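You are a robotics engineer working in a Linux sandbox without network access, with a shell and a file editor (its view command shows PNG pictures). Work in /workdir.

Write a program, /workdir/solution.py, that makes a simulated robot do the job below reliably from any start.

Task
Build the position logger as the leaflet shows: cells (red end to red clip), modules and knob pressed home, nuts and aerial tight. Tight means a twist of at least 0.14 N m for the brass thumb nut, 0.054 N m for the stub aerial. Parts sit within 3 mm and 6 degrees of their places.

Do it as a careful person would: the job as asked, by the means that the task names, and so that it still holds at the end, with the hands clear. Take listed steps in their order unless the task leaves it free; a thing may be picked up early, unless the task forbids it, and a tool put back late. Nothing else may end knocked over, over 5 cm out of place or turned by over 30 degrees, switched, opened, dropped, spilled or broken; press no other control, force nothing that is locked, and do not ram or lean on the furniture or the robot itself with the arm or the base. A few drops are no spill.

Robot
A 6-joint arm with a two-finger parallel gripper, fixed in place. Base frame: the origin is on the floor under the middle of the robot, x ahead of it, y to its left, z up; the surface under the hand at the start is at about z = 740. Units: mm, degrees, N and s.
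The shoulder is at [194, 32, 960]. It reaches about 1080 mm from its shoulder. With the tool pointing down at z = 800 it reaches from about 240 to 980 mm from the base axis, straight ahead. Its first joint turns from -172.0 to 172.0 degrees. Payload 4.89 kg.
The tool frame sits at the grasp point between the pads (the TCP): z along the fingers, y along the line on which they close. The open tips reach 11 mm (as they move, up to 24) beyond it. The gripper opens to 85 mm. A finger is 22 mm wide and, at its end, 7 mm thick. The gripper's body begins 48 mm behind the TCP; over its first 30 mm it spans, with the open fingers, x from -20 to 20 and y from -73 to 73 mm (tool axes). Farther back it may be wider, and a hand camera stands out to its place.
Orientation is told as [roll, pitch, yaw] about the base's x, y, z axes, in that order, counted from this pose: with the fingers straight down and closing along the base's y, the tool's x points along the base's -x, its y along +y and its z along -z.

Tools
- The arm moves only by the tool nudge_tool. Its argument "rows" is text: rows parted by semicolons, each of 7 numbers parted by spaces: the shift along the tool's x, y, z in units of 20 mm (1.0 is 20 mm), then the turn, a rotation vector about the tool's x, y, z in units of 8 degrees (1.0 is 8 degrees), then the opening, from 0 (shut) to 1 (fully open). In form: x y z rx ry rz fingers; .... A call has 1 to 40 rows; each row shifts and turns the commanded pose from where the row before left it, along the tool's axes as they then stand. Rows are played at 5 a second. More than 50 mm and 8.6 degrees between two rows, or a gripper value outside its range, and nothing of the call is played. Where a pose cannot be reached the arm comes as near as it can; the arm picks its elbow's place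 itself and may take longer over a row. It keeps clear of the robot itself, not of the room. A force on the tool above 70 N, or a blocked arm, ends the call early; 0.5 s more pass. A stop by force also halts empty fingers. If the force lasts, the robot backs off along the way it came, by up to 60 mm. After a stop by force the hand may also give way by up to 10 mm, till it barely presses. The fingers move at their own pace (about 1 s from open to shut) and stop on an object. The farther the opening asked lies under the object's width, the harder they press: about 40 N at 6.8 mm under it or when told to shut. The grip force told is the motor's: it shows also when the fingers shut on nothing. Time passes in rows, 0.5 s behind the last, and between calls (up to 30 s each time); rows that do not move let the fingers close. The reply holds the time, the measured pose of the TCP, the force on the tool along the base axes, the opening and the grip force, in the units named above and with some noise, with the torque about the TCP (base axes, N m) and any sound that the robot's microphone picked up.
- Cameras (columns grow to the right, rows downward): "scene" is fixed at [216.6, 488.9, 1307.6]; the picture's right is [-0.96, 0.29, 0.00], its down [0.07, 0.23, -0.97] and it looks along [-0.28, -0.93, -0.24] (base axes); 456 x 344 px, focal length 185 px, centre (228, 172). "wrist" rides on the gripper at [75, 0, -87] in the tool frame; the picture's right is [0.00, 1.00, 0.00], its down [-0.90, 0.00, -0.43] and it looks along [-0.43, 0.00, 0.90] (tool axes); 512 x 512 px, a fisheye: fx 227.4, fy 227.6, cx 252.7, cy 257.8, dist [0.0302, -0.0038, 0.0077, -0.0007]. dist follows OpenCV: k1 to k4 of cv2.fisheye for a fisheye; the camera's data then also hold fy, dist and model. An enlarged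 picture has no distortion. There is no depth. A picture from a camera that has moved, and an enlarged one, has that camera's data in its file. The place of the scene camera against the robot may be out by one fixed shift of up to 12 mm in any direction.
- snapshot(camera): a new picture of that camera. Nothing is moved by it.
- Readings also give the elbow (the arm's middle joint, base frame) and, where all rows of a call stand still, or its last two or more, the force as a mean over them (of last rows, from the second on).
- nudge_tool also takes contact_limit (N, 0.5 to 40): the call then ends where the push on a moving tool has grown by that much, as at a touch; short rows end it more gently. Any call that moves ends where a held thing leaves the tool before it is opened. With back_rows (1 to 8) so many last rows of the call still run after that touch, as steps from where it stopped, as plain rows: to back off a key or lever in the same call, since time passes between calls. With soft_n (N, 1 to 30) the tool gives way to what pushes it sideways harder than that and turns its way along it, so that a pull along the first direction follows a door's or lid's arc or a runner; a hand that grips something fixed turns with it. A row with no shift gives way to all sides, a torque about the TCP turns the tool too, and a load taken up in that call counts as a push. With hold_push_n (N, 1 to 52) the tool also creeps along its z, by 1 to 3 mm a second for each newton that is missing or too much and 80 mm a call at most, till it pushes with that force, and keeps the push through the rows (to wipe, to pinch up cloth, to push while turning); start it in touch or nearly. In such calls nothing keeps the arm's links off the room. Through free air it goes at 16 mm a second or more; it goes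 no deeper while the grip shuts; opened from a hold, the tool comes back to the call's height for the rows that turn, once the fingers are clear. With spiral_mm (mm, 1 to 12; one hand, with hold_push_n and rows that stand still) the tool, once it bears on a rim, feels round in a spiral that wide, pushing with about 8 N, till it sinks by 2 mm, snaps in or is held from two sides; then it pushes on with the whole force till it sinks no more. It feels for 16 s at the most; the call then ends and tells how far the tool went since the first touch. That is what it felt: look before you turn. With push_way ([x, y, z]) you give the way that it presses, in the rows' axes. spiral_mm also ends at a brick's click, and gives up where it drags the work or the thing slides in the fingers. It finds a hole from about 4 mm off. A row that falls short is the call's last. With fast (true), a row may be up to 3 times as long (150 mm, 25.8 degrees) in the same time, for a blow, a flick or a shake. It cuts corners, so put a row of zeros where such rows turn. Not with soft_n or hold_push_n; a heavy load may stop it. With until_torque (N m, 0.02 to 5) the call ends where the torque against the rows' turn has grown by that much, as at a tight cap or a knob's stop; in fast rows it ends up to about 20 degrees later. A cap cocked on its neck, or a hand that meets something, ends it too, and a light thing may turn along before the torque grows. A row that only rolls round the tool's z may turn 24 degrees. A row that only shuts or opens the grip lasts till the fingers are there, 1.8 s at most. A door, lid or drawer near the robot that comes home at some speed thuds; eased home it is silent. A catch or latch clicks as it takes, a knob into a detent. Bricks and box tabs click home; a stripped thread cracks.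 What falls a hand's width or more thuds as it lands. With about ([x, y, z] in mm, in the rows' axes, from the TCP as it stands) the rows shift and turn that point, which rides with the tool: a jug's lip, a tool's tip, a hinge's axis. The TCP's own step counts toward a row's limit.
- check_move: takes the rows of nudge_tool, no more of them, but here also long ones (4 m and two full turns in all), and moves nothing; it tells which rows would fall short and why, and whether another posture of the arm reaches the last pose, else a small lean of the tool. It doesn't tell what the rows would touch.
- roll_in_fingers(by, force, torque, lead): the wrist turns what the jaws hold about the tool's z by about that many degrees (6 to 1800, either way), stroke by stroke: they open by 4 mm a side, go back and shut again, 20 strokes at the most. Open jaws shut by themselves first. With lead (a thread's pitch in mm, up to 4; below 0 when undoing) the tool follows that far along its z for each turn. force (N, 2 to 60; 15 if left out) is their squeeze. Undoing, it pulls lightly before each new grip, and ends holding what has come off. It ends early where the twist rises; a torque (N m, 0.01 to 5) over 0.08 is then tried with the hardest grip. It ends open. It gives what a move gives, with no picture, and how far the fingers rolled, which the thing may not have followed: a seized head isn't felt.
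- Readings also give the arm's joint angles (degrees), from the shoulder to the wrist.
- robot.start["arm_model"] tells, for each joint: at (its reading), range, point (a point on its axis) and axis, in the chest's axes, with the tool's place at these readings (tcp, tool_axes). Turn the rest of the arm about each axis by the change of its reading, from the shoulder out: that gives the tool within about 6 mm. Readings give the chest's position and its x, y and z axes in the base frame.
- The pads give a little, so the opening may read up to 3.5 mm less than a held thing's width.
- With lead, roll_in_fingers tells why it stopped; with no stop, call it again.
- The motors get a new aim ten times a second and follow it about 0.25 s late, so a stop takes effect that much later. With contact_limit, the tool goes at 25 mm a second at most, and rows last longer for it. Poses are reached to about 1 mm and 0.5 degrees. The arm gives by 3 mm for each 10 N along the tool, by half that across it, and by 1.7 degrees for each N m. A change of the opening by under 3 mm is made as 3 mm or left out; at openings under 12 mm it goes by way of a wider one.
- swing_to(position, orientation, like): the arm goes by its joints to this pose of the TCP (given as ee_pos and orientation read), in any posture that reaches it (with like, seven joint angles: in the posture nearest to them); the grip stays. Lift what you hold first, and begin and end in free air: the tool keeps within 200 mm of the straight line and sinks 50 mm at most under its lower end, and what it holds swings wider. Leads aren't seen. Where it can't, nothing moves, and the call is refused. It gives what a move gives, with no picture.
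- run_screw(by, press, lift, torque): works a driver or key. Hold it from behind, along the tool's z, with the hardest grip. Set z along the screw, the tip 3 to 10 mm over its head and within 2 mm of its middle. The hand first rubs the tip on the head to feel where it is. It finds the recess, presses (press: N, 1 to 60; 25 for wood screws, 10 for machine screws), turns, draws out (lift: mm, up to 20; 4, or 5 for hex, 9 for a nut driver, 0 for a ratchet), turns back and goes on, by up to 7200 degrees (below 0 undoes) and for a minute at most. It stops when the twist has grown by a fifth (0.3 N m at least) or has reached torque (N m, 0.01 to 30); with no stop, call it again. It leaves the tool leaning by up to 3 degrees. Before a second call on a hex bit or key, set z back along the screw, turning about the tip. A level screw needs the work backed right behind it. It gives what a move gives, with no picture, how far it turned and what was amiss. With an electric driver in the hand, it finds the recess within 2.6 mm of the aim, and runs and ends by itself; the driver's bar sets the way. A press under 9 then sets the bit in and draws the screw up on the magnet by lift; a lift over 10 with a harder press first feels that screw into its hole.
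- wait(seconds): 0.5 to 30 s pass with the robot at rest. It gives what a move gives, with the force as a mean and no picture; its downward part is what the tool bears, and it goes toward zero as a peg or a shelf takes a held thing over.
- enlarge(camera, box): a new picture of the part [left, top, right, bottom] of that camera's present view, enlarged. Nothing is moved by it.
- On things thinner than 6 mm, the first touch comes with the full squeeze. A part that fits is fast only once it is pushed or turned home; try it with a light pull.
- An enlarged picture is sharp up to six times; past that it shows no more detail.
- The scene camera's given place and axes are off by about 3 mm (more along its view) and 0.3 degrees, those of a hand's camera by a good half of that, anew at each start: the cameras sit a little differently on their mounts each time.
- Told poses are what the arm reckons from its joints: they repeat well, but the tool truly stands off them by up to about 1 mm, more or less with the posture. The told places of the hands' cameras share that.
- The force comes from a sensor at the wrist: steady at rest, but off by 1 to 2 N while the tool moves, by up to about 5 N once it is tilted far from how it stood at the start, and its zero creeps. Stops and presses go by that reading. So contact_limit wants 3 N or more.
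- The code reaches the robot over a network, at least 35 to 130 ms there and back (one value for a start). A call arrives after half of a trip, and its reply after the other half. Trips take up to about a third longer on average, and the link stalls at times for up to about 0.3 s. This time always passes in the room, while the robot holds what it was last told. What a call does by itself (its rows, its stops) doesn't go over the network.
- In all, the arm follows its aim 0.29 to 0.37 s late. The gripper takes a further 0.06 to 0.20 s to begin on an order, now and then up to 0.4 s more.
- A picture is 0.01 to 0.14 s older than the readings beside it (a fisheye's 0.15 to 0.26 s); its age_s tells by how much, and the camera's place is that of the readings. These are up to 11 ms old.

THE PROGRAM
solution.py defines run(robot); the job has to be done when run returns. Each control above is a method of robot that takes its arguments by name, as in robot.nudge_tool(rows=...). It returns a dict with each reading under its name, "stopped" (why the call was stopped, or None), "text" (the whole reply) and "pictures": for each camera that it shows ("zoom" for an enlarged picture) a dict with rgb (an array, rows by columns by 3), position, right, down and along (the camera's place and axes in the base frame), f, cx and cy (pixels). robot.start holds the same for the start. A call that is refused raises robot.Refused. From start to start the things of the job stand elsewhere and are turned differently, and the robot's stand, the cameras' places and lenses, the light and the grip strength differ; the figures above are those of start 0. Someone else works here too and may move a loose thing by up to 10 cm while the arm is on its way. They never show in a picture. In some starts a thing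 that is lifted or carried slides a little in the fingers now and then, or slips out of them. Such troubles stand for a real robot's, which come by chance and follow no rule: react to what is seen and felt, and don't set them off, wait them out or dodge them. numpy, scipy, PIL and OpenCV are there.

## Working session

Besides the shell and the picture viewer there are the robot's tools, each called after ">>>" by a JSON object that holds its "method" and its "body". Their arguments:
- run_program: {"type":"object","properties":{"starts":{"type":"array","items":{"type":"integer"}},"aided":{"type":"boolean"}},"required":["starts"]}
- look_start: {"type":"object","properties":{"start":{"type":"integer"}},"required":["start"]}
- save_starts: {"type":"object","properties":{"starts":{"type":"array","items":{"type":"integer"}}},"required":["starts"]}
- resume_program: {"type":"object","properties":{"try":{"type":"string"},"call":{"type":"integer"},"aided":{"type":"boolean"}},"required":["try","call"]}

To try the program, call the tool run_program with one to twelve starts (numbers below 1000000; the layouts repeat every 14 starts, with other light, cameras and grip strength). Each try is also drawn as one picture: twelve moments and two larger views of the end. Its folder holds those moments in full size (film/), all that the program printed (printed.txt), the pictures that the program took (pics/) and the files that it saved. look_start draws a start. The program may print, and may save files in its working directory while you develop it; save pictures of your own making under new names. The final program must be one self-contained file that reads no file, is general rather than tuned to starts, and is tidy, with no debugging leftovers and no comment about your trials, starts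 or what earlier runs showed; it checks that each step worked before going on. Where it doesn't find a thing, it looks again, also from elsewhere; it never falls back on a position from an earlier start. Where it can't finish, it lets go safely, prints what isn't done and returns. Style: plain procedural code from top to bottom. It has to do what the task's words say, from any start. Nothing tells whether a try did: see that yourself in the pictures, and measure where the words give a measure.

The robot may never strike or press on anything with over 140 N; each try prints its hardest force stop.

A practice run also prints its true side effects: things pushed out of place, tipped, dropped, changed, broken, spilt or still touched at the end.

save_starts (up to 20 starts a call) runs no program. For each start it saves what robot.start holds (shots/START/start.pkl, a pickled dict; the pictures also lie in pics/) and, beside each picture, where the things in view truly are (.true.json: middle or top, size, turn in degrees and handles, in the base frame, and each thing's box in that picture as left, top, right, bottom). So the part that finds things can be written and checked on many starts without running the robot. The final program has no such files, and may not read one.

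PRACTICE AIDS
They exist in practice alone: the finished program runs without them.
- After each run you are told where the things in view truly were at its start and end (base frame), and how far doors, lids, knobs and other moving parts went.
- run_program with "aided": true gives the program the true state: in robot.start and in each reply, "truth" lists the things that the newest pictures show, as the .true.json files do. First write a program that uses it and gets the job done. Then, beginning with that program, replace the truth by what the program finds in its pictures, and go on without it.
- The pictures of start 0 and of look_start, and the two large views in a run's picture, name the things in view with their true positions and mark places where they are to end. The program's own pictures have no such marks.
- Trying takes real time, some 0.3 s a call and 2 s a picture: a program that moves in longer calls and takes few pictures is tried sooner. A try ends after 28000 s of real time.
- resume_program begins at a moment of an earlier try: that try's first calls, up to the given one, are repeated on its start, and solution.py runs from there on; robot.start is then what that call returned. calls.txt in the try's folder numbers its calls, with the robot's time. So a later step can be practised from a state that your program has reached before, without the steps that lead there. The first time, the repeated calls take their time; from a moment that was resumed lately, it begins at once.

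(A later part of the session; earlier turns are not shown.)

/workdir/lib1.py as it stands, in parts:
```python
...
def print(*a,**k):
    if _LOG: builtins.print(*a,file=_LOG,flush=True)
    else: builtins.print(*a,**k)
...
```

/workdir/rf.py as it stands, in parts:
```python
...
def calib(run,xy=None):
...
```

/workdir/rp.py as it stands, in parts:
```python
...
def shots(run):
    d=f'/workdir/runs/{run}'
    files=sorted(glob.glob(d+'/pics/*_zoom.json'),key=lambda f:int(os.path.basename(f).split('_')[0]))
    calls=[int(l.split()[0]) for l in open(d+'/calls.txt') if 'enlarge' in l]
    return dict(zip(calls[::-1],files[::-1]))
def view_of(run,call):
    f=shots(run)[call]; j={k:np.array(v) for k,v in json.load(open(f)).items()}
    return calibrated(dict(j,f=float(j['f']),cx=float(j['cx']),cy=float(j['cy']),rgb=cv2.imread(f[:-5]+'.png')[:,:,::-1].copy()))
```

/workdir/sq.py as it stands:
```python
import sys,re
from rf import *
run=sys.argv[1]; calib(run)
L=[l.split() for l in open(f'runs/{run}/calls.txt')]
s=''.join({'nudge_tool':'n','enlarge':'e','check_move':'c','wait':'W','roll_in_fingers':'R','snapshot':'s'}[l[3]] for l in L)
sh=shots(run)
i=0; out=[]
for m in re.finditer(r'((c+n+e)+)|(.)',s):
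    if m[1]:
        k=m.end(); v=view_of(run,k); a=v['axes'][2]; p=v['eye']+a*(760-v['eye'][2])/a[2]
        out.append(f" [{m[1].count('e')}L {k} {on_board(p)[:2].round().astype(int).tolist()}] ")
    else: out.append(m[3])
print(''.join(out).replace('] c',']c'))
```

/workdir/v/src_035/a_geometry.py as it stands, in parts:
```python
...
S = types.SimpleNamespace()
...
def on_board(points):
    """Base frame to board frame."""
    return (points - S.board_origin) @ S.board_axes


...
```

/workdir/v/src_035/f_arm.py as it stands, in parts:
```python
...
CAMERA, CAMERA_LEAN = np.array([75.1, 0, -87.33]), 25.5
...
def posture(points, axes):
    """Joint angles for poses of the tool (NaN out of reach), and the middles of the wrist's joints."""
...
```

View /workdir/a.png

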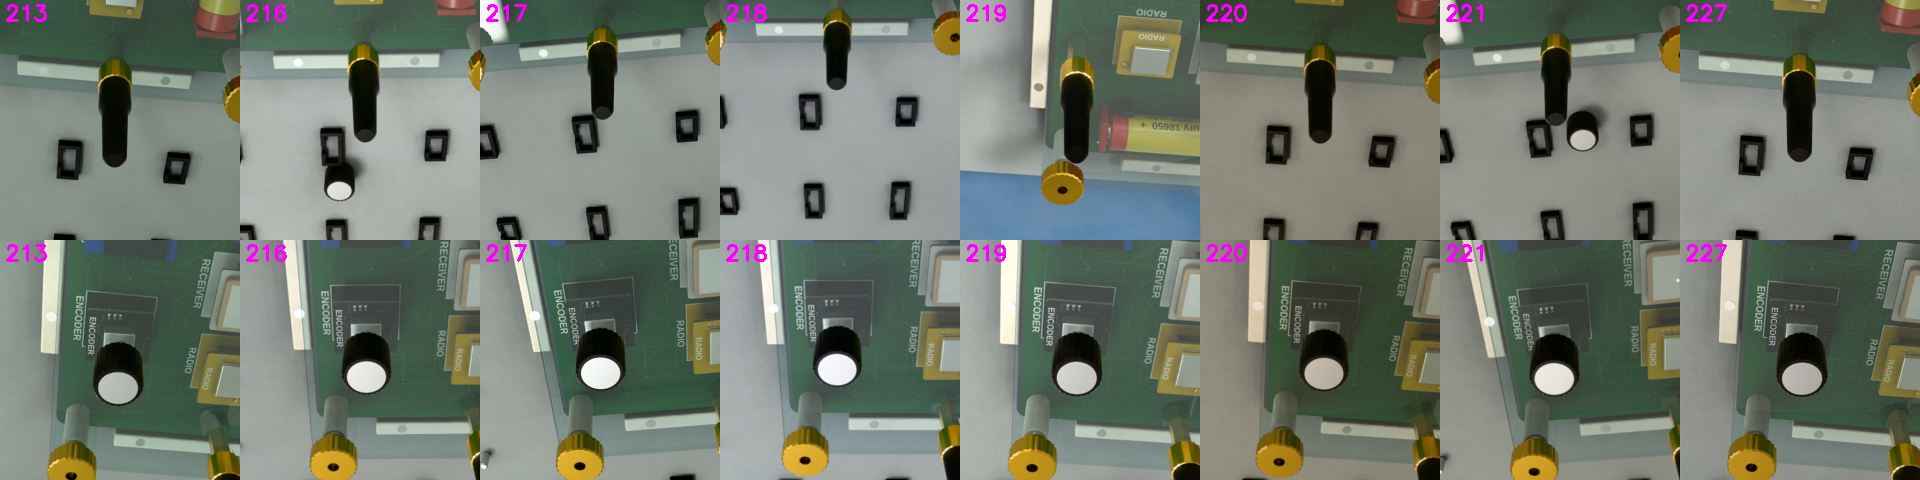

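>>> {"method": "run_program", "body": {"starts": [222,223,224,225,226,228,229,7310], "aided": false}}

```text
start 222: the program ran to its end; ended at 2576 s after 1404 calls; force stops 0; side effects: none; picture: runs/036_start222/film.png
truly, at the start (base frame, mm): white pillar middle [66.0, 709.0, 762.0], turned -145.0 degrees; white pillar middle [99.0, 643.0, 745.0], turned -45.0 degrees; white pillar middle [279.0, 557.0, 762.0], turned 3.0 degrees; clear cover middle [134.0, 849.0, 774.0], turned 45.0 degrees; yellow lithium cell middle [194.0, 703.0, 759.0], turned -45.0 degrees; yellow lithium cell middle [161.0, 670.0, 759.0], turned 135.0 degrees; controller module middle [481.0, 435.0, 752.0], turned -20.0 degrees; compass module middle [499.0, 734.0, 747.0], turned -145.0 degrees; receiver module middle [443.0, 638.0, 758.0], turned -17.0 degrees; radio module middle [577.0, 515.0, 747.0], turned -116.0 degrees; charger module middle [536.0, 676.0, 747.0], turned 159.0 degrees; screen module middle [454.0, 530.0, 757.0], turned -59.0 degrees; encoder module middle [423.0, 470.0, 759.0], turned -99.0 degrees; brass thumb nut middle [173.0, 604.0, 757.0], turned 57.0 degrees; brass thumb nut middle [129.0, 629.0, 749.0], turned -133.0 degrees; brass thumb nut middle [279.0, 650.0, 757.0], turned -126.0 degrees
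truly, at the end (base frame, mm): white pillar middle [215.0, 760.0, 772.0], turned 161.0 degrees; white pillar middle [435.0, 709.0, 772.0], turned -176.0 degrees; white pillar middle [300.0, 844.0, 772.0], turned 40.0 degrees; clear cover middle [325.0, 735.0, 796.0], turned -45.0 degrees; yellow lithium cell middle [328.0, 797.0, 771.0], turned -45.0 degrees; yellow lithium cell middle [387.0, 738.0, 771.0], turned -45.0 degrees; controller module middle [285.0, 778.0, 767.0], turned -45.0 degrees; compass module middle [319.0, 743.0, 766.0], turned -45.0 degrees; receiver module middle [343.0, 719.0, 768.0], turned -45.0 degrees; radio module middle [370.0, 693.0, 767.0], turned -44.0 degrees; charger module middle [251.0, 744.0, 767.0], turned -45.0 degrees; screen module middle [287.0, 708.0, 766.0], turned -45.0 degrees; encoder module middle [324.0, 671.0, 779.0], turned -45.0 degrees; brass thumb nut middle [435.0, 710.0, 793.0], turned -19.0 degrees; brass thumb nut middle [216.0, 760.0, 793.0], turned 13.0 degrees; brass thumb nut middle [301.0, 844.0, 793.0], turned -137.0 degrees
The position logger is built.

start 223: the program ran to its end; ended at 2915 s after 1612 calls; force stops 0; side effects: none; picture: runs/036_start223/film.png
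truly, at the start (base frame, mm): white pillar middle [444.0, -441.0, 762.0], turned -72.0 degrees; white pillar middle [445.0, -329.0, 762.0], turned -150.0 degrees; white pillar middle [370.0, -214.0, 762.0], turned -39.0 degrees; white pillar middle [395.0, -566.0, 762.0], turned -108.0 degrees; clear cover middle [495.0, -145.0, 774.0], turned 0.0 degrees; yellow lithium cell middle [433.0, -267.0, 759.0], turned 104.0 degrees; yellow lithium cell middle [388.0, -290.0, 759.0], turned 90.0 degrees; controller module middle [628.0, -600.0, 758.0], turned 109.0 degrees; compass module middle [657.0, -485.0, 747.0], turned -17.0 degrees; receiver module middle [363.0, -665.0, 758.0], turned -106.0 degrees; radio module middle [503.0, -679.0, 750.0], turned 64.0 degrees; charger module middle [458.0, -515.0, 757.0], turned 138.0 degrees; screen module middle [569.0, -640.0, 757.0], turned 175.0 degrees; encoder module middle [426.0, -659.0, 759.0], turned 121.0 degrees; brass thumb nut middle [383.0, -365.0, 757.0], turned -90.0 degrees; brass thumb nut middle [413.0, -445.0, 757.0], turned 169.0 degrees
truly, at the end (base frame, mm): white pillar middle [610.0, -454.0, 772.0], turned -104.0 degrees; white pillar middle [490.0, -454.0, 772.0], turned -23.0 degrees; white pillar middle [490.0, -264.0, 772.0], turned -79.0 degrees; clear cover middle [550.0, -359.0, 796.0], turned -90.0 degrees; yellow lithium cell middle [596.0, -317.0, 771.0], turned -90.0 degrees; yellow lithium cell middle [596.0, -401.0, 771.0], turned -90.0 degrees; controller module middle [552.0, -301.0, 767.0], turned -90.0 degrees; compass module middle [552.0, -350.0, 766.0], turned -90.0 degrees; receiver module middle [552.0, -384.0, 768.0], turned -90.0 degrees; radio module middle [552.0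, -421.0, 767.0], turned -89.0 degrees; charger module middle [504.0, -302.0, 768.0], turned -90.0 degrees; screen module middle [504.0, -351.0, 767.0], turned -90.0 degrees; encoder module middle [504.0, -404.0, 779.0], turned -90.0 degrees; brass thumb nut middle [490.0, -454.0, 793.0], turned -67.0 degrees; brass thumb nut middle [490.0, -264.0, 793.0], turned 38.0 degrees; brass thumb nut middle [610.0, -454.0, 793.0], turned 107.0 degrees
Trying again: the part left the fingers
The position logger is built.

start 224: the program ran to its end; ended at 2693 s after 1476 calls; force stops 0; side effects: none; picture: runs/036_start224/film.png
truly, at the start (base frame, mm): white pillar middle [459.0, -579.0, 762.0], turned 53.0 degrees; white pillar middle [406.0, -520.0, 762.0], turned 140.0 degrees; white pillar middle [347.0, -558.0, 762.0], turned -159.0 degrees; white pillar middle [469.0, -718.0, 762.0], turned -96.0 degrees; clear cover middle [495.0, -295.0, 774.0], turned 0.0 degrees; yellow lithium cell middle [434.0, -440.0, 759.0], turned -90.0 degrees; controller module middle [423.0, -850.0, 748.0], turned 93.0 degrees; radio module middle [552.0, -815.0, 757.0], turned 127.0 degrees; screen module middle [499.0, -764.0, 757.0], turned -149.0 degrees; encoder module middle [504.0, -842.0, 749.0], turned 17.0 degrees; brass thumb nut middle [351.0, -458.0, 757.0], turned 123.0 degrees; brass thumb nut middle [395.0, -485.0, 757.0], turned -178.0 degrees; brass thumb nut middle [397.0, -575.0, 757.0], turned -50.0 degrees; black knob middle [322.0, -624.0, 748.0], turned -42.0 degrees; stub aerial middle [377.0, -690.0, 779.0], turned -90.0 degrees
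truly, at the end (base frame, mm): white pillar middle [610.0, -414.0, 772.0], turned 128.0 degrees; white pillar middle [610.0, -604.0, 772.0], turned -175.0 degrees; white pillar middle [489.0, -604.0, 772.0], turned -105.0 degrees; white pillar middle [490.0, -414.0, 772.0], turned -52.0 degrees; clear cover middle [550.0, -509.0, 796.0], turned -90.0 degrees; yellow lithium cell middle [596.0, -467.0, 771.0], turned -90.0 degrees; yellow lithium cell middle [596.0, -551.0, 771.0], turned -90.0 degrees; controller module middle [552.0, -451.0, 767.0], turned -90.0 degrees; compass module middle [552.0, -499.0, 766.0], turned -90.0 degrees; receiver module middle [552.0, -533.0, 768.0], turned -90.0 degrees; radio module middle [552.0, -570.0, 767.0], turned -90.0 degrees; charger module middle [504.0, -451.0, 767.0], turned -90.0 degrees; screen module middle [504.0, -501.0, 766.0], turned -90.0 degrees; encoder module middle [504.0, -554.0, 779.0], turned -90.0 degrees; brass thumb nut middle [489.0, -604.0, 793.0], turned -136.0 degrees; brass thumb nut middle [610.0, -414.0, 793.0], turned -152.0 degrees
Trying again: the fingers did not close on the part
Trying again: the fingers did not close on the part
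The position logger is built.

start 225: the program ran to its end; ended at 2797 s after 1507 calls; force stops 0; side effects: none; picture: runs/036_start225/film.png
truly, at the start (base frame, mm): white pillar middle [287.0, -417.0, 752.0], turned 9.0 degrees; white pillar middle [279.0, -507.0, 745.0], turned -88.0 degrees; white pillar middle [370.0, -507.0, 762.0], turned -54.0 degrees; white pillar middle [273.0, -692.0, 752.0], turned 109.0 degrees; clear cover middle [445.0, -245.0, 774.0], turned 0.0 degrees; yellow lithium cell middle [384.0, -390.0, 759.0], turned -90.0 degrees; yellow lithium cell middle [300.0, -359.0, 759.0], turned 86.0 degrees; controller module middle [409.0, -791.0, 748.0], turned 105.0 degrees; compass module middle [622.0, -685.0, 747.0], turned 168.0 degrees; receiver module middle [604.0, -598.0, 753.0], turned -64.0 degrees; radio module middle [489.0, -779.0, 747.0], turned 61.0 degrees; charger module middle [514.0, -611.0, 757.0], turned -124.0 degrees; screen module middle [419.0, -729.0, 757.0], turned -111.0 degrees; encoder module middle [546.0, -774.0, 754.0], turned -107.0 degrees; brass thumb nut middle [266.0, -539.0, 747.0], turned -45.0 degrees; brass thumb nut middle [332.0, -456.0, 757.0], turned -79.0 degrees
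truly, at the end (base frame, mm): white pillar middle [440.0, -555.0, 772.0], turned 73.0 degrees; white pillar middle [560.0, -554.0, 772.0], turned -141.0 degrees; white pillar middle [560.0, -365.0, 772.0], turned 58.0 degrees; white pillar middle [440.0, -365.0, 772.0], turned -131.0 degrees; clear cover middle [500.0, -460.0, 796.0], turned -90.0 degrees; yellow lithium cell middle [546.0, -417.0, 771.0], turned -90.0 degrees; yellow lithium cell middle [546.0, -501.0, 771.0], turned -90.0 degrees; controller module middle [502.0, -401.0, 767.0], turned -90.0 degrees; compass module middle [502.0, -450.0, 766.0], turned -90.0 degrees; receiver module middle [502.0, -484.0, 768.0], turned -90.0 degrees; radio module middle [502.0, -521.0, 767.0], turned -90.0 degrees; charger module middle [454.0, -402.0, 767.0], turned -90.0 degrees; screen module middle [454.0, -452.0, 766.0], turned -90.0 degrees; encoder module middle [454.0, -505.0, 779.0], turned -89.0 degrees; brass thumb nut middle [440.0, -555.0, 793.0], turned 53.0 degrees; brass thumb nut middle [440.0, -365.0, 793.0], turned -115.0 degrees
Trying again: the arm finds no way there
The position logger is built.

start 226: the program ran to its end; ended at 3303 s after 1878 calls; force stops 0; side effects: none; picture: runs/036_start226/film.png
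truly, at the start (base frame, mm): white pillar middle [379.0, -469.0, 762.0], turned 83.0 degrees; white pillar middle [378.0, -440.0, 762.0], turned 38.0 degrees; white pillar middle [323.0, -401.0, 762.0], turned -145.0 degrees; white pillar middle [326.0, -628.0, 762.0], turned 180.0 degrees; clear cover middle [445.0, -195.0, 774.0], turned 0.0 degrees; yellow lithium cell middle [384.0, -340.0, 759.0], turned -90.0 degrees; yellow lithium cell middle [338.0, -340.0, 759.0], turned 90.0 degrees; controller module middle [609.0, -672.0, 747.0], turned -116.0 degrees; compass module middle [464.0, -542.0, 757.0], turned 102.0 degrees; receiver module middle [284.0, -623.0, 748.0], turned 37.0 degrees; radio module middle [435.0, -732.0, 747.0], turned -134.0 degrees; charger module middle [606.0, -601.0, 749.0], turned -9.0 degrees; screen module middle [600.0, -728.0, 747.0], turned 36.0 degrees; encoder module middle [501.0, -625.0, 759.0], turned -70.0 degrees; brass thumb nut middle [275.0, -282.0, 750.0], turned -86.0 degrees; brass thumb nut middle [277.0, -432.0, 750.0], turned -89.0 degrees
truly, at the end (base frame, mm): white pillar middle [560.0, -504.0, 772.0], turned 127.0 degrees; white pillar middle [559.0, -315.0, 772.0], turned 54.0 degrees; white pillar middle [440.0, -504.0, 772.0], turned -130.0 degrees; white pillar middle [439.0, -314.0, 772.0], turned -135.0 degrees; clear cover middle [500.0, -409.0, 796.0], turned -90.0 degrees; yellow lithium cell middle [545.0, -367.0, 771.0], turned -90.0 degrees; yellow lithium cell middle [545.0, -451.0, 771.0], turned -90.0 degrees; controller module middle [501.0, -351.0, 767.0], turned -90.0 degrees; compass module middle [501.0, -399.0, 766.0], turned -90.0 degrees; receiver module middle [501.0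, -433.0, 768.0], turned -90.0 degrees; radio module middle [501.0, -470.0, 767.0], turned -90.0 degrees; charger module middle [454.0, -351.0, 767.0], turned -89.0 degrees; screen module middle [453.0, -401.0, 766.0], turned -90.0 degrees; encoder module middle [454.0, -454.0, 779.0], turned -89.0 degrees; brass thumb nut middle [439.0, -314.0, 793.0], turned -95.0 degrees; brass thumb nut middle [560.0, -504.0, 793.0], turned -119.0 degrees
Trying again: the encoder did not enter its seat
Trying again: the part left the fingers
Trying again: the part left the fingers
Trying again: the arm finds no way there
Trying again: the arm finds no way there
Trying again: the nut did not enter its seat
The position logger is built.

start 228: the program ran to its end; ended at 2745 s after 1537 calls; force stops 0; side effects: none; picture: runs/036_start228/film.png
truly, at the start (base frame, mm): white pillar middle [328.0, -503.0, 745.0], turned -93.0 degrees; white pillar middle [364.0, -299.0, 762.0], turned 81.0 degrees; white pillar middle [454.0, -339.0, 762.0], turned -79.0 degrees; white pillar middle [357.0, -736.0, 762.0], turned 176.0 degrees; clear cover middle [495.0, -245.0, 774.0], turned 0.0 degrees; yellow lithium cell middle [434.0, -390.0, 759.0], turned -90.0 degrees; yellow lithium cell middle [388.0, -390.0, 759.0], turned 90.0 degrees; controller module middle [553.0, -789.0, 748.0], turned 23.0 degrees; compass module middle [693.0, -733.0, 747.0], turned -104.0 degrees; receiver module middle [355.0, -700.0, 758.0], turned 180.0 degrees; radio module middle [481.0, -745.0, 757.0], turned -119.0 degrees; charger module middle [333.0, -602.0, 747.0], turned -134.0 degrees; screen module middle [416.0, -762.0, 757.0], turned -53.0 degrees; encoder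 module middle [562.0, -709.0, 759.0], turned 49.0 degrees; brass thumb nut middle [448.0, -502.0, 757.0], turned -38.0 degrees; brass thumb nut middle [349.0, -376.0, 757.0], turned 74.0 degrees
truly, at the end (base frame, mm): white pillar middle [609.0, -556.0, 772.0], turned -137.0 degrees; white pillar middle [489.0, -555.0, 772.0], turned -175.0 degrees; white pillar middle [610.0, -366.0, 772.0], turned -66.0 degrees; white pillar middle [490.0, -365.0, 772.0], turned -118.0 degrees; clear cover middle [550.0, -461.0, 796.0], turned -90.0 degrees; yellow lithium cell middle [596.0, -419.0, 771.0], turned -91.0 degrees; yellow lithium cell middle [595.0, -503.0, 771.0], turned -90.0 degrees; controller module middle [552.0, -402.0, 767.0], turned -90.0 degrees; compass module middle [552.0, -450.0, 766.0], turned -90.0 degrees; receiver module middle [552.0, -484.0, 768.0], turned -90.0 degrees; radio module middle [551.0, -521.0, 767.0], turned -90.0 degrees; charger module middle [505.0, -402.0, 767.0], turned -90.0 degrees; screen module middle [504.0, -452.0, 767.0], turned -90.0 degrees; encoder module middle [503.0, -505.0, 779.0], turned -90.0 degrees; brass thumb nut middle [611.0, -366.0, 793.0], turned 58.0 degrees; brass thumb nut middle [489.0, -555.0, 793.0], turned 130.0 degrees
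Trying again: the part left the fingers
Trying again: the fingers did not close on the part
The position logger is built.

start 229: the program ran to its end; ended at 3142 s after 2691 calls; force stops 0; side effects: none; picture: runs/036_start229/film.png
truly, at the start (base frame, mm): white pillar middle [469.0, -428.0, 762.0], turned -97.0 degrees; white pillar middle [497.0, -428.0, 762.0], turned -83.0 degrees; white pillar middle [433.0, -458.0, 745.0], turned 94.0 degrees; white pillar middle [462.0, -663.0, 762.0], turned 84.0 degrees; clear cover middle [595.0, -145.0, 774.0], turned 0.0 degrees; yellow lithium cell middle [534.0, -290.0, 759.0], turned -90.0 degrees; yellow lithium cell middle [447.0, -255.0, 759.0], turned 6.0 degrees; controller module middle [700.0, -684.0, 747.0], turned 151.0 degrees; compass module middle [790.0, -590.0, 747.0], turned 119.0 degrees; receiver module middle [651.0, -534.0, 758.0], turned -74.0 degrees; radio module middle [524.0, -687.0, 747.0], turned 171.0 degrees; charger module middle [756.0, -478.0, 749.0], turned -160.0 degrees; screen module middle [589.0, -682.0, 753.0], turned -124.0 degrees; encoder module middle [610.0, -598.0, 759.0], turned 45.0 degrees; brass thumb nut middle [448.0, -349.0, 757.0], turned 35.0 degrees; brass thumb nut middle [492.0, -385.0, 757.0], turned 171.0 degrees
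truly, at the end (base frame, mm): white pillar middle [590.0, -455.0, 772.0], turned -50.0 degrees; white pillar middle [711.0, -265.0, 772.0], turned 70.0 degrees; white pillar middle [590.0, -265.0, 772.0], turned 140.0 degrees; clear cover middle [651.0, -360.0, 796.0], turned -90.0 degrees; controller module middle [653.0, -302.0, 767.0], turned -90.0 degrees; compass module middle [653.0, -351.0, 766.0], turned -90.0 degrees; receiver module middle [653.0, -385.0, 768.0], turned -90.0 degrees; radio module middle [653.0, -422.0, 767.0], turned -90.0 degrees; charger module middle [605.0, -302.0, 767.0], turned -90.0 degrees; screen module middle [605.0, -353.0, 766.0], turned -90.0 degrees; encoder module middle [605.0, -406.0, 779.0], turned -90.0 degrees; brass thumb nut middle [619.0, -207.0, 757.0], turned -12.0 degrees; brass thumb nut middle [711.0, -266.0, 798.0], turned -121.0 degrees; brass thumb nut middle [463.0, -219.0, 757.0], turned -48.0 degrees; brass thumb nut middle [433.0, -624.0, 750.0], turned -88.0 degrees; black knob middle [515.0, -564.0, 758.0], turned -87.0 degrees
Trying again: the fingers did not close on the part
Trying again: the part left the fingers
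Trying again: the part left the fingers
Trying again: the part left the fingers
Trying again: stopped in row 8: the arm was blocked (hand on something outside); the commanded pose is now the measured one
Trying again: stopped in row 8: the arm was blocked; the commanded pose is now the measured one
Trying again: the part left the fingers
Trying again: the part met something above its seat
Trying again: the part met something above its seat
Trying again: the part met something above its seat
Trying again: the part met something above its seat
Trying again: the part has turned in the fingers
Trying again: the part has turned in the fingers
Trying again: the part met something above its seat
Trying again: the part met something above its seat
Not done: nut, nut, nut, nut, aerial, knob

start 7310: the program ran to its end; ended at 2803 s after 1595 calls; force stops 0; side effects: none; picture: runs/036_start7310/film.png
truly, at the start (base frame, mm): white pillar middle [379.0, -469.0, 762.0], turned 83.0 degrees; white pillar middle [378.0, -440.0, 762.0], turned 38.0 degrees; white pillar middle [323.0, -401.0, 762.0], turned -145.0 degrees; white pillar middle [326.0, -628.0, 762.0], turned 180.0 degrees; clear cover middle [445.0, -195.0, 774.0], turned 0.0 degrees; yellow lithium cell middle [384.0, -340.0, 759.0], turned -90.0 degrees; yellow lithium cell middle [338.0, -340.0, 759.0], turned 90.0 degrees; controller module middle [609.0, -672.0, 747.0], turned -116.0 degrees; compass module middle [464.0, -542.0, 757.0], turned 102.0 degrees; receiver module middle [284.0, -623.0, 748.0], turned 37.0 degrees; radio module middle [435.0, -732.0, 747.0], turned -134.0 degrees; charger module middle [606.0, -601.0, 749.0], turned -9.0 degrees; screen module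 middle [600.0, -728.0, 747.0], turned 36.0 degrees; encoder module middle [501.0, -625.0, 759.0], turned -70.0 degrees; brass thumb nut middle [275.0, -282.0, 750.0], turned -86.0 degrees; brass thumb nut middle [277.0, -432.0, 750.0], turned -89.0 degrees
truly, at the end (base frame, mm): white pillar middle [560.0, -505.0, 772.0], turned 126.0 degrees; white pillar middle [560.0, -315.0, 772.0], turned 54.0 degrees; white pillar middle [439.0, -504.0, 772.0], turned -130.0 degrees; white pillar middle [440.0, -314.0, 772.0], turned -136.0 degrees; clear cover middle [500.0, -409.0, 796.0], turned -90.0 degrees; yellow lithium cell middle [546.0, -367.0, 771.0], turned -90.0 degrees; yellow lithium cell middle [546.0, -451.0, 771.0], turned -90.0 degrees; controller module middle [502.0, -351.0, 767.0], turned -90.0 degrees; compass module middle [502.0, -399.0, 766.0], turned -90.0 degrees; receiver module middle [502.0, -434.0, 768.0], turned -90.0 degrees; radio module middle [502.0, -471.0, 767.0], turned -90.0 degrees; charger module middle [454.0, -351.0, 767.0], turned -90.0 degrees; screen module middle [454.0, -401.0, 766.0], turned -90.0 degrees; encoder module middle [454.0, -454.0, 779.0], turned -90.0 degrees; brass thumb nut middle [440.0, -314.0, 793.0], turned -23.0 degrees; brass thumb nut middle [440.0, -504.0, 793.0], turned -126.0 degrees
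Trying again: the part left the fingers
Trying again: the part left the fingers
Trying again: the arm finds no way there
Trying again: the arm finds no way there
The position logger is built.
```

```bash
cd /workdir && python sq.py 036_start229
```

```text
board None [ 650.71 -359.5    -0.72  269.92] [-0.47 -1.38  0.52  0.13  0.11 -0.14] [140. 133. 115.]
s [95L 286 [-73, -117]]cnnnnnnnn [1L 298 [-51, 45]] nnnWnnnnnn [7L 330 [-107, -207]]cnnnnnnnnn [1L 343 [34, 45]] nnnWnnnnnn [7L 375 [317, -125]]cnnnnnnnnnn [1L 389 [117, -138]] nnnn [3L 403 [112, -144]]cnnnnnnnnn [1L 416 [64, 0]] nnnnnWnnnnnnn [7L 451 [170, 0]]cnnnnnnnnnn [1L 465 [28, 0]] nnnnnWnnnnnnnn [7L 501 [219, 138]]cnnnnnnnnnn [25L 588 [297, 156]]cnnnnnnnnn [1L 601 [114, -142]] nnn [3L 614 [111, -147]]cnnnnnnnnncnnn [22L 694 [47, -105]]cnnnnnnnnn [1L 707 [76, -124]] nnn [3L 720 [110, -144]]cnnnnnnnnn [1L 733 [117, -136]] nnn [3L 746 [106, -143]]cnnnnnnnnn [1L 759 [-20, 1]] nnnnnWnnnnnnnn [7L 795 [312, 49]]cnnnnnnnnn [1L 809 [-53, -106]] nnnn [3L 823 [-13, -144]]cnnnnnnnnnn [1L 837 [123, -143]] nnn [3L 850 [111, -145]]cnnnnnnnn [1L 862 [-49, 3]] nnnnnWnnnnnnn [7L 897 [236, -40]]cnnnnnnnnn [1L 910 [210, -55]] nnn [3L 923 [213, -48]]cnnnnnnnnncnnn [22L 1003 [213, -66]]cnnnnnnnnn [1L 1016 [135, -118]] nnn [3L 1029 [115, -142]]cnnnnnnnnn [1L 1042 [46, -49]] nnWnnnnnnn [7L 1074 [316, -61]]cnnnnnnnnn [1L 1087 [227, -37]] nnn [3L 1100 [208, -50]]cnnnnnnnnn [1L 1113 [-4, -47]] nnnnnWnnnnnnnn [7L 1149 [110, 104]]cnnnnnnn [1L 1160 [154, -99]] nnn [3L 1173 [108, -143]]cnnnnnnn [1L 1184 [-68, -48]] nnnnnWnnnnnn [7L 1218 [68, -153]]cnnnnnnnnncnnnnnWnnnnn [7L 1262 [87, -216]]cnnnnnnnnncnnnn [3L 1287 [209, -48]]cnnnnnnnnnncnnnnWnnnnn [7L 1331 [68, -182]]cnnnnnnnnnncnnnnnnWnnnnnn [7L 1378 [303, -188]]cnnnnnnncnnnnnnWnnnnnnnn [10L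 1433 [-242, -56]]cnnnnnncnnnnnnWnnnnn [7L 1475 [21, -159]]cnnnnnnnnnncnnn [70L 1700 [-265, 202]]cnnn [70L 1914 [-267, 200]]cnnn [78L 2152 [-15, -203]]cnnnnnnnnnncnnn [81L 2410 [-34, -142]]cnnnnnnnnnn [1L 2424 [-150, -29]] nnn [3L 2437 [-149, -33]]cnnnnnnnnnn [1L 2451 [-94, 62]] nnn [1L 2457 [-158, -41]] nnn [3L 2470 [-150, -33]]cnnnnnnnnn [1L 2483 [-93, 61]] nnn [1L 2489 [-158, -41]] nnn [3L 2502 [-149, -35]]cnnnnnnnnnn [1L 2516 [-93, 61]] nnn [2L 2525 [-162, -51]] nnnn [3L 2539 [-151, -33]]cnnnnnnnnnn [1L 2553 [-92, 63]] nnn [1L 2559 [-157, -42]] nnn [3L 2572 [-150, -33]]cnnnnnnnnnn [1L 2586 [-92, 61]] n [1L 2590 [-146, -23]] nnn [3L 2603 [-149, -34]]cnnnnnnnnnn [1L 2617 [-93, 62]] n [1L 2621 [-154, -36]] nnn [3L 2634 [-148, -36]]cnnnnnnnnnn [1L 2648 [-93, 61]] nnn [1L 2654 [-157, -42]] nnn [3L 2667 [-149, -33]]cnnnnnnnnnn [1L 2681 [-93, 61]] nnn [1L 2687 [-158, -42]] nnnn
```

View /workdir/runs/036_start229/film.png

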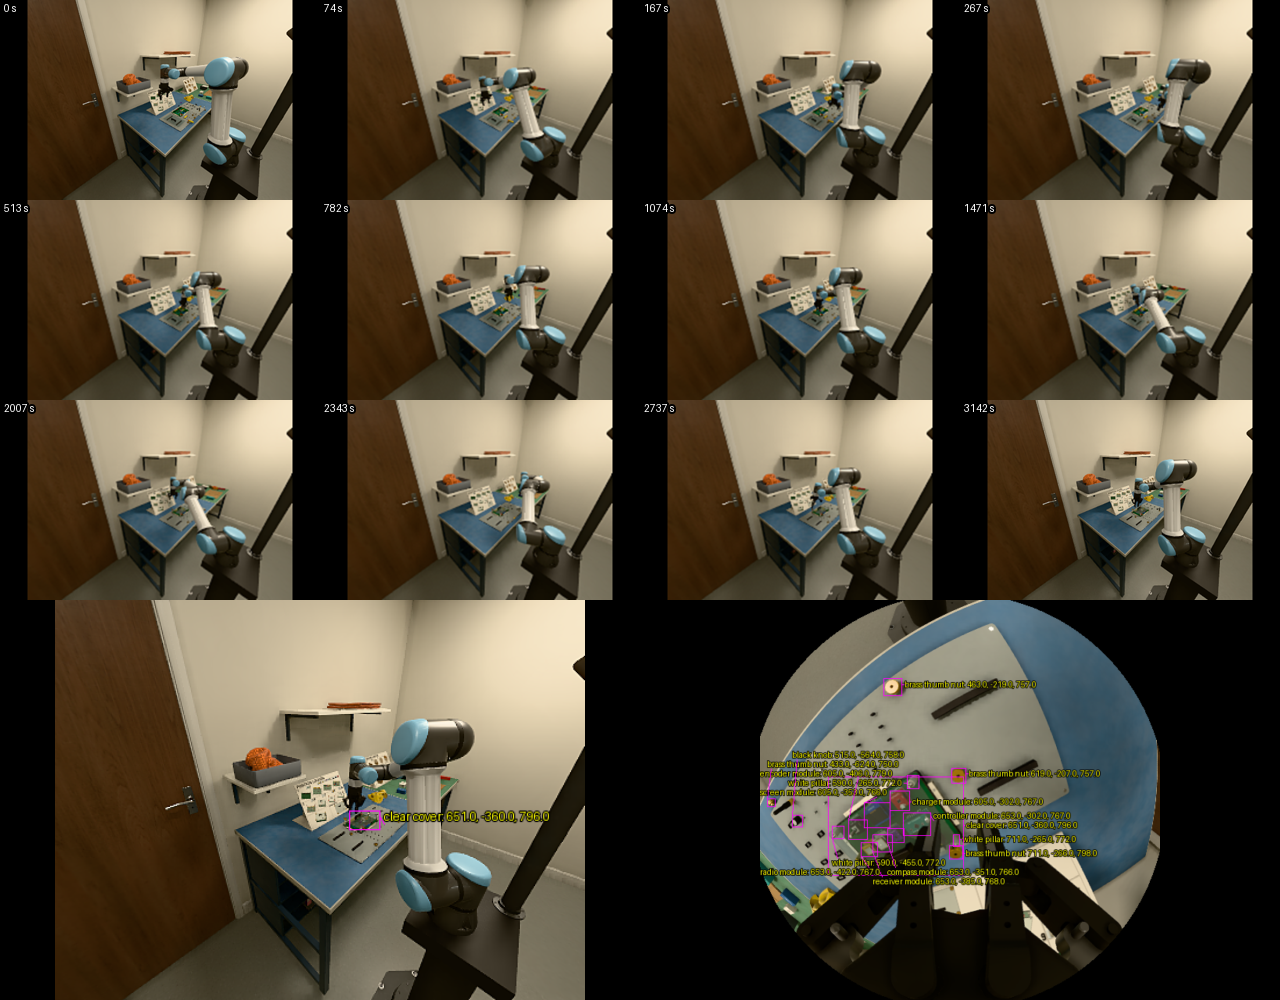

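```bash
cd /workdir && python - <<'E'
from rf import *
run='036_start229'; calib(run)
sh=shots(run); ks=[k for k in sorted(sh) if 1460<=k<=1712]
ims=[]
for k in ks:
    v=view_of(run,k); a=v['axes'][2]; p=on_board(v['eye']+a*(760-v['eye'][2])/a[2])
    im=cv2.resize(cv2.imread(sh[k][:-5]+'.png'),(160,160),interpolation=cv2.INTER_AREA); cv2.putText(im,f"{k} {p[0]:.0f},{p[1]:.0f}",(2,14),0,0.5,(255,0,255),2); ims.append(im)
while len(ims)%11: ims.append(np.zeros_like(ims[0]))
cv2.imwrite('a.png',np.vstack([np.hstack(ims[i:i+11]) for i in range(0,len(ims),11)]))
E
sed -n '1484,1494p;1698,1708p' runs/036_start229/calls.txt | tr '\n' ';'
```

```text
board None [ 650.71 -359.5    -0.72  269.92] [-0.47 -1.38  0.52  0.13  0.11 -0.14] [140. 133. 115.]
1484 1935.0 s nudge_tool;1485 1936.6 s nudge_tool;1486 1937.9 s nudge_tool;1487 1938.0 s check_move;1488 1940.9 s nudge_tool;1489 1942.3 s nudge_tool;1490 1943.8 s nudge_tool;1491 1943.9 s check_move;1492 1946.1 s nudge_tool;1493 1946.2 s enlarge;1494 1946.6 s check_move;1698 2126.0 s check_move;1699 2129.1 s nudge_tool;1700 2129.1 s enlarge;1701 2129.2 s check_move;1702 2132.1 s nudge_tool;1703 2133.1 s nudge_tool;1704 2134.6 s nudge_tool;1705 2134.7 s check_move;1706 2137.5 s nudge_tool;1707 2137.6 s enlarge;1708 2138.0 s check_move;
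```

View /workdir/a.png

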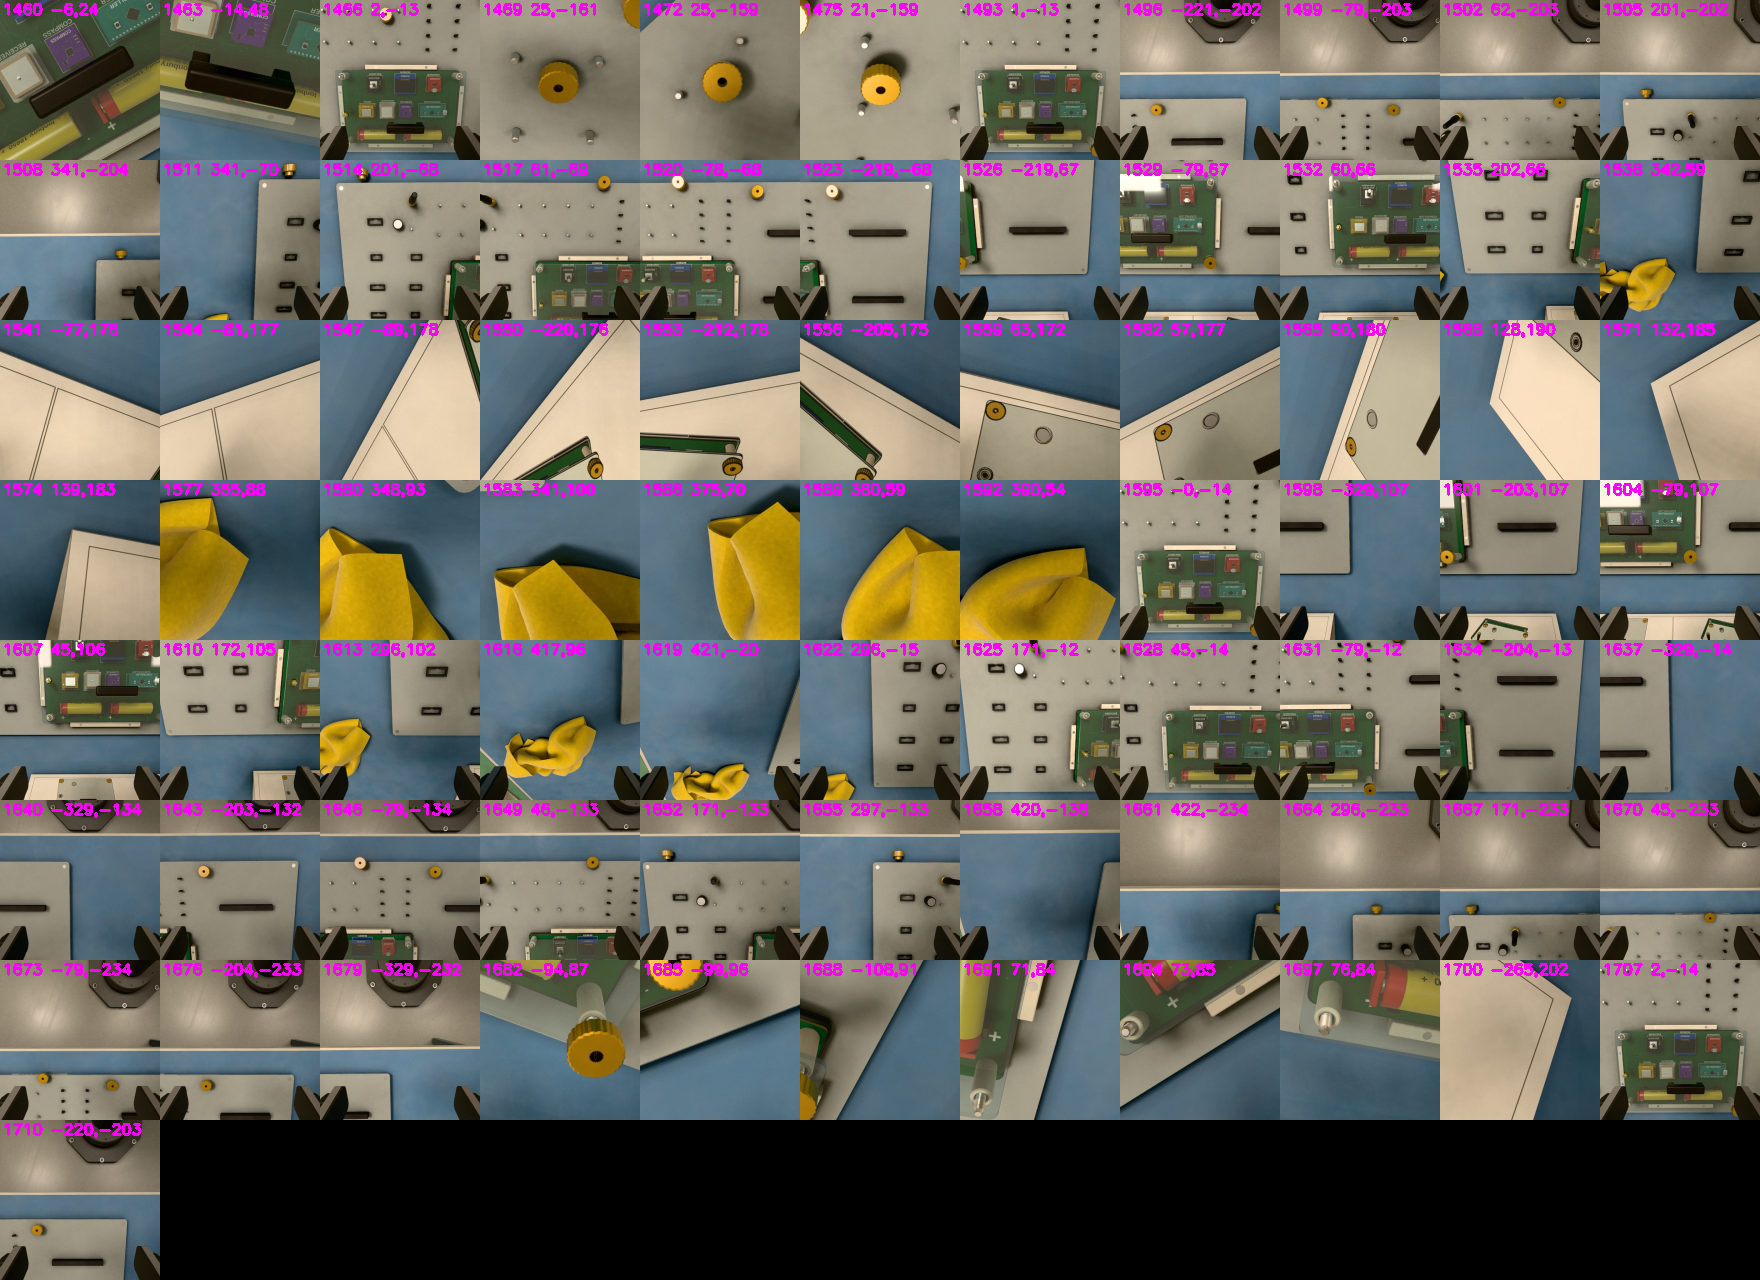

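```bash
cd /workdir; python - <<'E'
from rf import *
run='036_start229'; calib(run)
for k in sorted(shots(run)):
    if 1541<=k<=1574 or 1697<=k<=1707 or 1908<=k<=1922:
        v=view_of(run,k); ax=v['axes']
        # tool axes from camera axes
        z=ax[2]*np.cos(np.radians(25.5))-ax[1]*np.sin(np.radians(25.5))*-1
        y=ax[0]; x=np.cross(y,z); T=np.stack([x,y,z],1)
        if abs((T.T@ax[2])[0]+0.43)>0.05:
            z=ax[2]*np.cos(np.radians(25.5))-ax[1]*np.sin(np.radians(25.5)); x=np.cross(y,z); T=np.stack([x,y,z],1)
        p=v['eye']-T@CAMERA
        j,w=posture(p,T)
        print(k,'tcp',on_board(p).round(),'cam',on_board(v['eye']).round(),'z',(z@S.board_axes).round(2),'wrist',on_board(w).round().tolist(),j.round())
E
```

```text
board None [ 650.71 -359.5    -0.72  269.92] [-0.47 -1.38  0.52  0.13  0.11 -0.14] [140. 133. 115.]
1541 tcp [-66. 154. 846.] cam [-29.  74. 919.] z [-0.07  0.16 -0.99] wrist [[-49.0, 117.0, 1085.0], [-104.0, 34.0, 1076.0], [8.0, -41.0, 1076.0]] [-34.  47.  70. 122.  82. -58.]
1544 tcp [-81. 177. 850.] cam [-104.  115.  944.] z [-0.03 -0.09 -1.  ] wrist [[-73.0, 200.0, 1091.0], [-122.0, 113.0, 1101.0], [-5.0, 48.0, 1101.0]] [-29.  56.  49.  99.  91.  -9.]
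1547 tcp [-109.  169.  845.] cam [-189.  131.  919.] z [ 0.15  0.07 -0.99] wrist [[-145.0, 151.0, 1083.0], [-188.0, 62.0, 1070.0], [-68.0, 4.0, 1070.0]] [-26.  47.  70. 125.  96.  39.]
1550 tcp [-238.  164.  844.] cam [-312.  115.  917.] z [ 0.14  0.09 -0.99] wrist [[-273.0, 141.0, 1082.0], [-302.0, 47.0, 1069.0], [-174.0, 7.0, 1069.0]] [-17.  43.  78. 129.  96.  39.]
1553 tcp [-212.  177.  850.] cam [-224.  112.  944.] z [-0.02 -0.09 -1.  ] wrist [[-207.0, 199.0, 1091.0], [-241.0, 106.0, 1100.0], [-116.0, 59.0, 1100.0]] [-21.  50.  60. 105.  91. -10.]
1556 tcp [-193.  157.  845.] cam [-143.   83.  918.] z [-0.09  0.14 -0.99] wrist [[-171.0, 122.0, 1083.0], [-213.0, 32.0, 1074.0], [-92.0, -25.0, 1074.0]] [-25.  43.  78. 126.  82. -59.]
1559 tcp [ 70. 151. 844.] cam [ 96.  66. 917.] z [-0.06  0.16 -0.99] wrist [[84.0, 113.0, 1082.0], [18.0, 38.0, 1074.0], [118.0, -50.0, 1074.0]] [-41.  56.  53. 114.  82. -57.]
1562 tcp [ 54. 173. 861.] cam [ 22. 115. 954.] z [-0.04 -0.08 -1.  ] wrist [[64.0, 193.0, 1102.0], [4.0, 113.0, 1111.0], [111.0, 32.0, 1111.0]] [-37.  66.  27.  88.  91.  -8.]
1565 tcp [ 22. 172. 855.] cam [-63. 147. 928.] z [ 0.16  0.05 -0.99] wrist [[-16.0, 160.0, 1093.0], [-72.0, 78.0, 1080.0], [40.0, 3.0, 1080.0]] [-34.  54.  55. 117.  96.  39.]
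1568 tcp [ 97. 183. 857.] cam [ 11. 164. 931.] z [ 0.16  0.04 -0.99] wrist [[58.0, 174.0, 1096.0], [-2.0, 95.0, 1083.0], [104.0, 14.0, 1083.0]] [-37.  62.  38. 108.  96.  40.]
1571 tcp [124. 172. 847.] cam [ 80. 103. 928.] z [ 0.04  0.07 -1.  ] wrist [[113.0, 155.0, 1088.0], [48.0, 80.0, 1080.0], [149.0, -8.0, 1080.0]] [-41.  65.  34. 103.  89.  -8.]
1574 tcp [144. 161. 845.] cam [163.  74. 918.] z [-0.04  0.16 -0.99] wrist [[153.0, 121.0, 1083.0], [83.0, 50.0, 1074.0], [179.0, -44.0, 1074.0]] [-45.  64.  37. 106.  82. -56.]
1697 tcp [ 82.  54. 855.] cam [101. -33. 928.] z [-0.03  0.17 -0.98] wrist [[90.0, 13.0, 1094.0], [17.0, -55.0, 1085.0], [109.0, -153.0, 1085.0]] [-47.  44.  74. 123.  82. -59.]
1700 tcp [-251.  184.  847.] cam [-196.  115.  920.] z [-0.11  0.13 -0.99] wrist [[-225.0, 154.0, 1085.0], [-260.0, 60.0, 1077.0], [-134.0, 14.0, 1077.0]] [-20.  45.  73. 123.  82. -58.]
1707 tcp [  1. -19. 929.] cam [   1.  -72. 1032.] z [ 0.   -0.23 -0.97] wrist [[1.0, 37.0, 1165.0], [-63.0, -38.0, 1183.0], [39.0, -125.0, 1183.0]] [-41.  35.  74.  99.  99. -40.]
1908 tcp [-91. 117. 848.] cam [-105.   79.  956.] z [-0.12 -0.33 -0.94] wrist [[-62.0, 196.0, 1075.0], [-109.0, 114.0, 1110.0], [8.0, 48.0, 1110.0]] [-30.  56.  46.  83.  93.  -9.]
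1911 tcp [-85.  67. 845.] cam [-50. -14. 919.] z [-0.07  0.15 -0.99] wrist [[-69.0, 30.0, 1084.0], [-128.0, -50.0, 1075.0], [-20.0, -129.0, 1075.0]] [-36.  37.  89. 130.  82. -60.]
1914 tcp [-252.  182.  846.] cam [-197.  113.  919.] z [-0.11  0.13 -0.99] wrist [[-227.0, 151.0, 1084.0], [-261.0, 58.0, 1076.0], [-136.0, 11.0, 1076.0]] [-20.  45.  74. 123.  82. -59.]
1921 tcp [  1. -19. 931.] cam [   1.  -72. 1033.] z [ 0.   -0.23 -0.97] wrist [[1.0, 36.0, 1166.0], [-63.0, -39.0, 1184.0], [39.0, -126.0, 1184.0]] [-41.  35.  74.  99.  99. -39.]
```

```bash
cd /workdir && python - <<'E'
import cv2,glob,numpy as np
fs=sorted(glob.glob('runs/036_start229/film/*.png')); print(fs)
im=[cv2.imread(f) for f in fs]; print(im[0].shape)
out=[cv2.resize(i[60:260,100:330],None,fx=3.4,fy=3.4,interpolation=cv2.INTER_CUBIC) for i in (im[0],im[8])]
cv2.imwrite('b.png',np.hstack(out))
E
ls shots | head -80 | tr '\n' ' '
```

```text
['runs/036_start229/film/00_0s.png', 'runs/036_start229/film/01_74s.png', 'runs/036_start229/film/02_167s.png', 'runs/036_start229/film/03_267s.png', 'runs/036_start229/film/04_513s.png', 'runs/036_start229/film/05_782s.png', 'runs/036_start229/film/06_1074s.png', 'runs/036_start229/film/07_1471s.png', 'runs/036_start229/film/08_2007s.png', 'runs/036_start229/film/09_2343s.png', 'runs/036_start229/film/10_2737s.png', 'runs/036_start229/film/11_3142s.png']
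(400, 640, 3)
0 1 10 109 11 12 13 2 3 4 5 5000 5001 5002 5003 5004 5005 5006 5007 5008 5009 5010 5011 5012 5013 5014 5015 5016 5017 5018 5019 5020 5021 5022 5023 5024 5025 5026 5027 5028 5029 5030 5031 5032 5033 5034 5035 5036 5037 5038 5039 5040 5041 5042 5043 5044 5045 5046 5047 5048 5049 5050 5051 5052 5053 5054 5055 5056 5057 5058 6 7 8 9 
```

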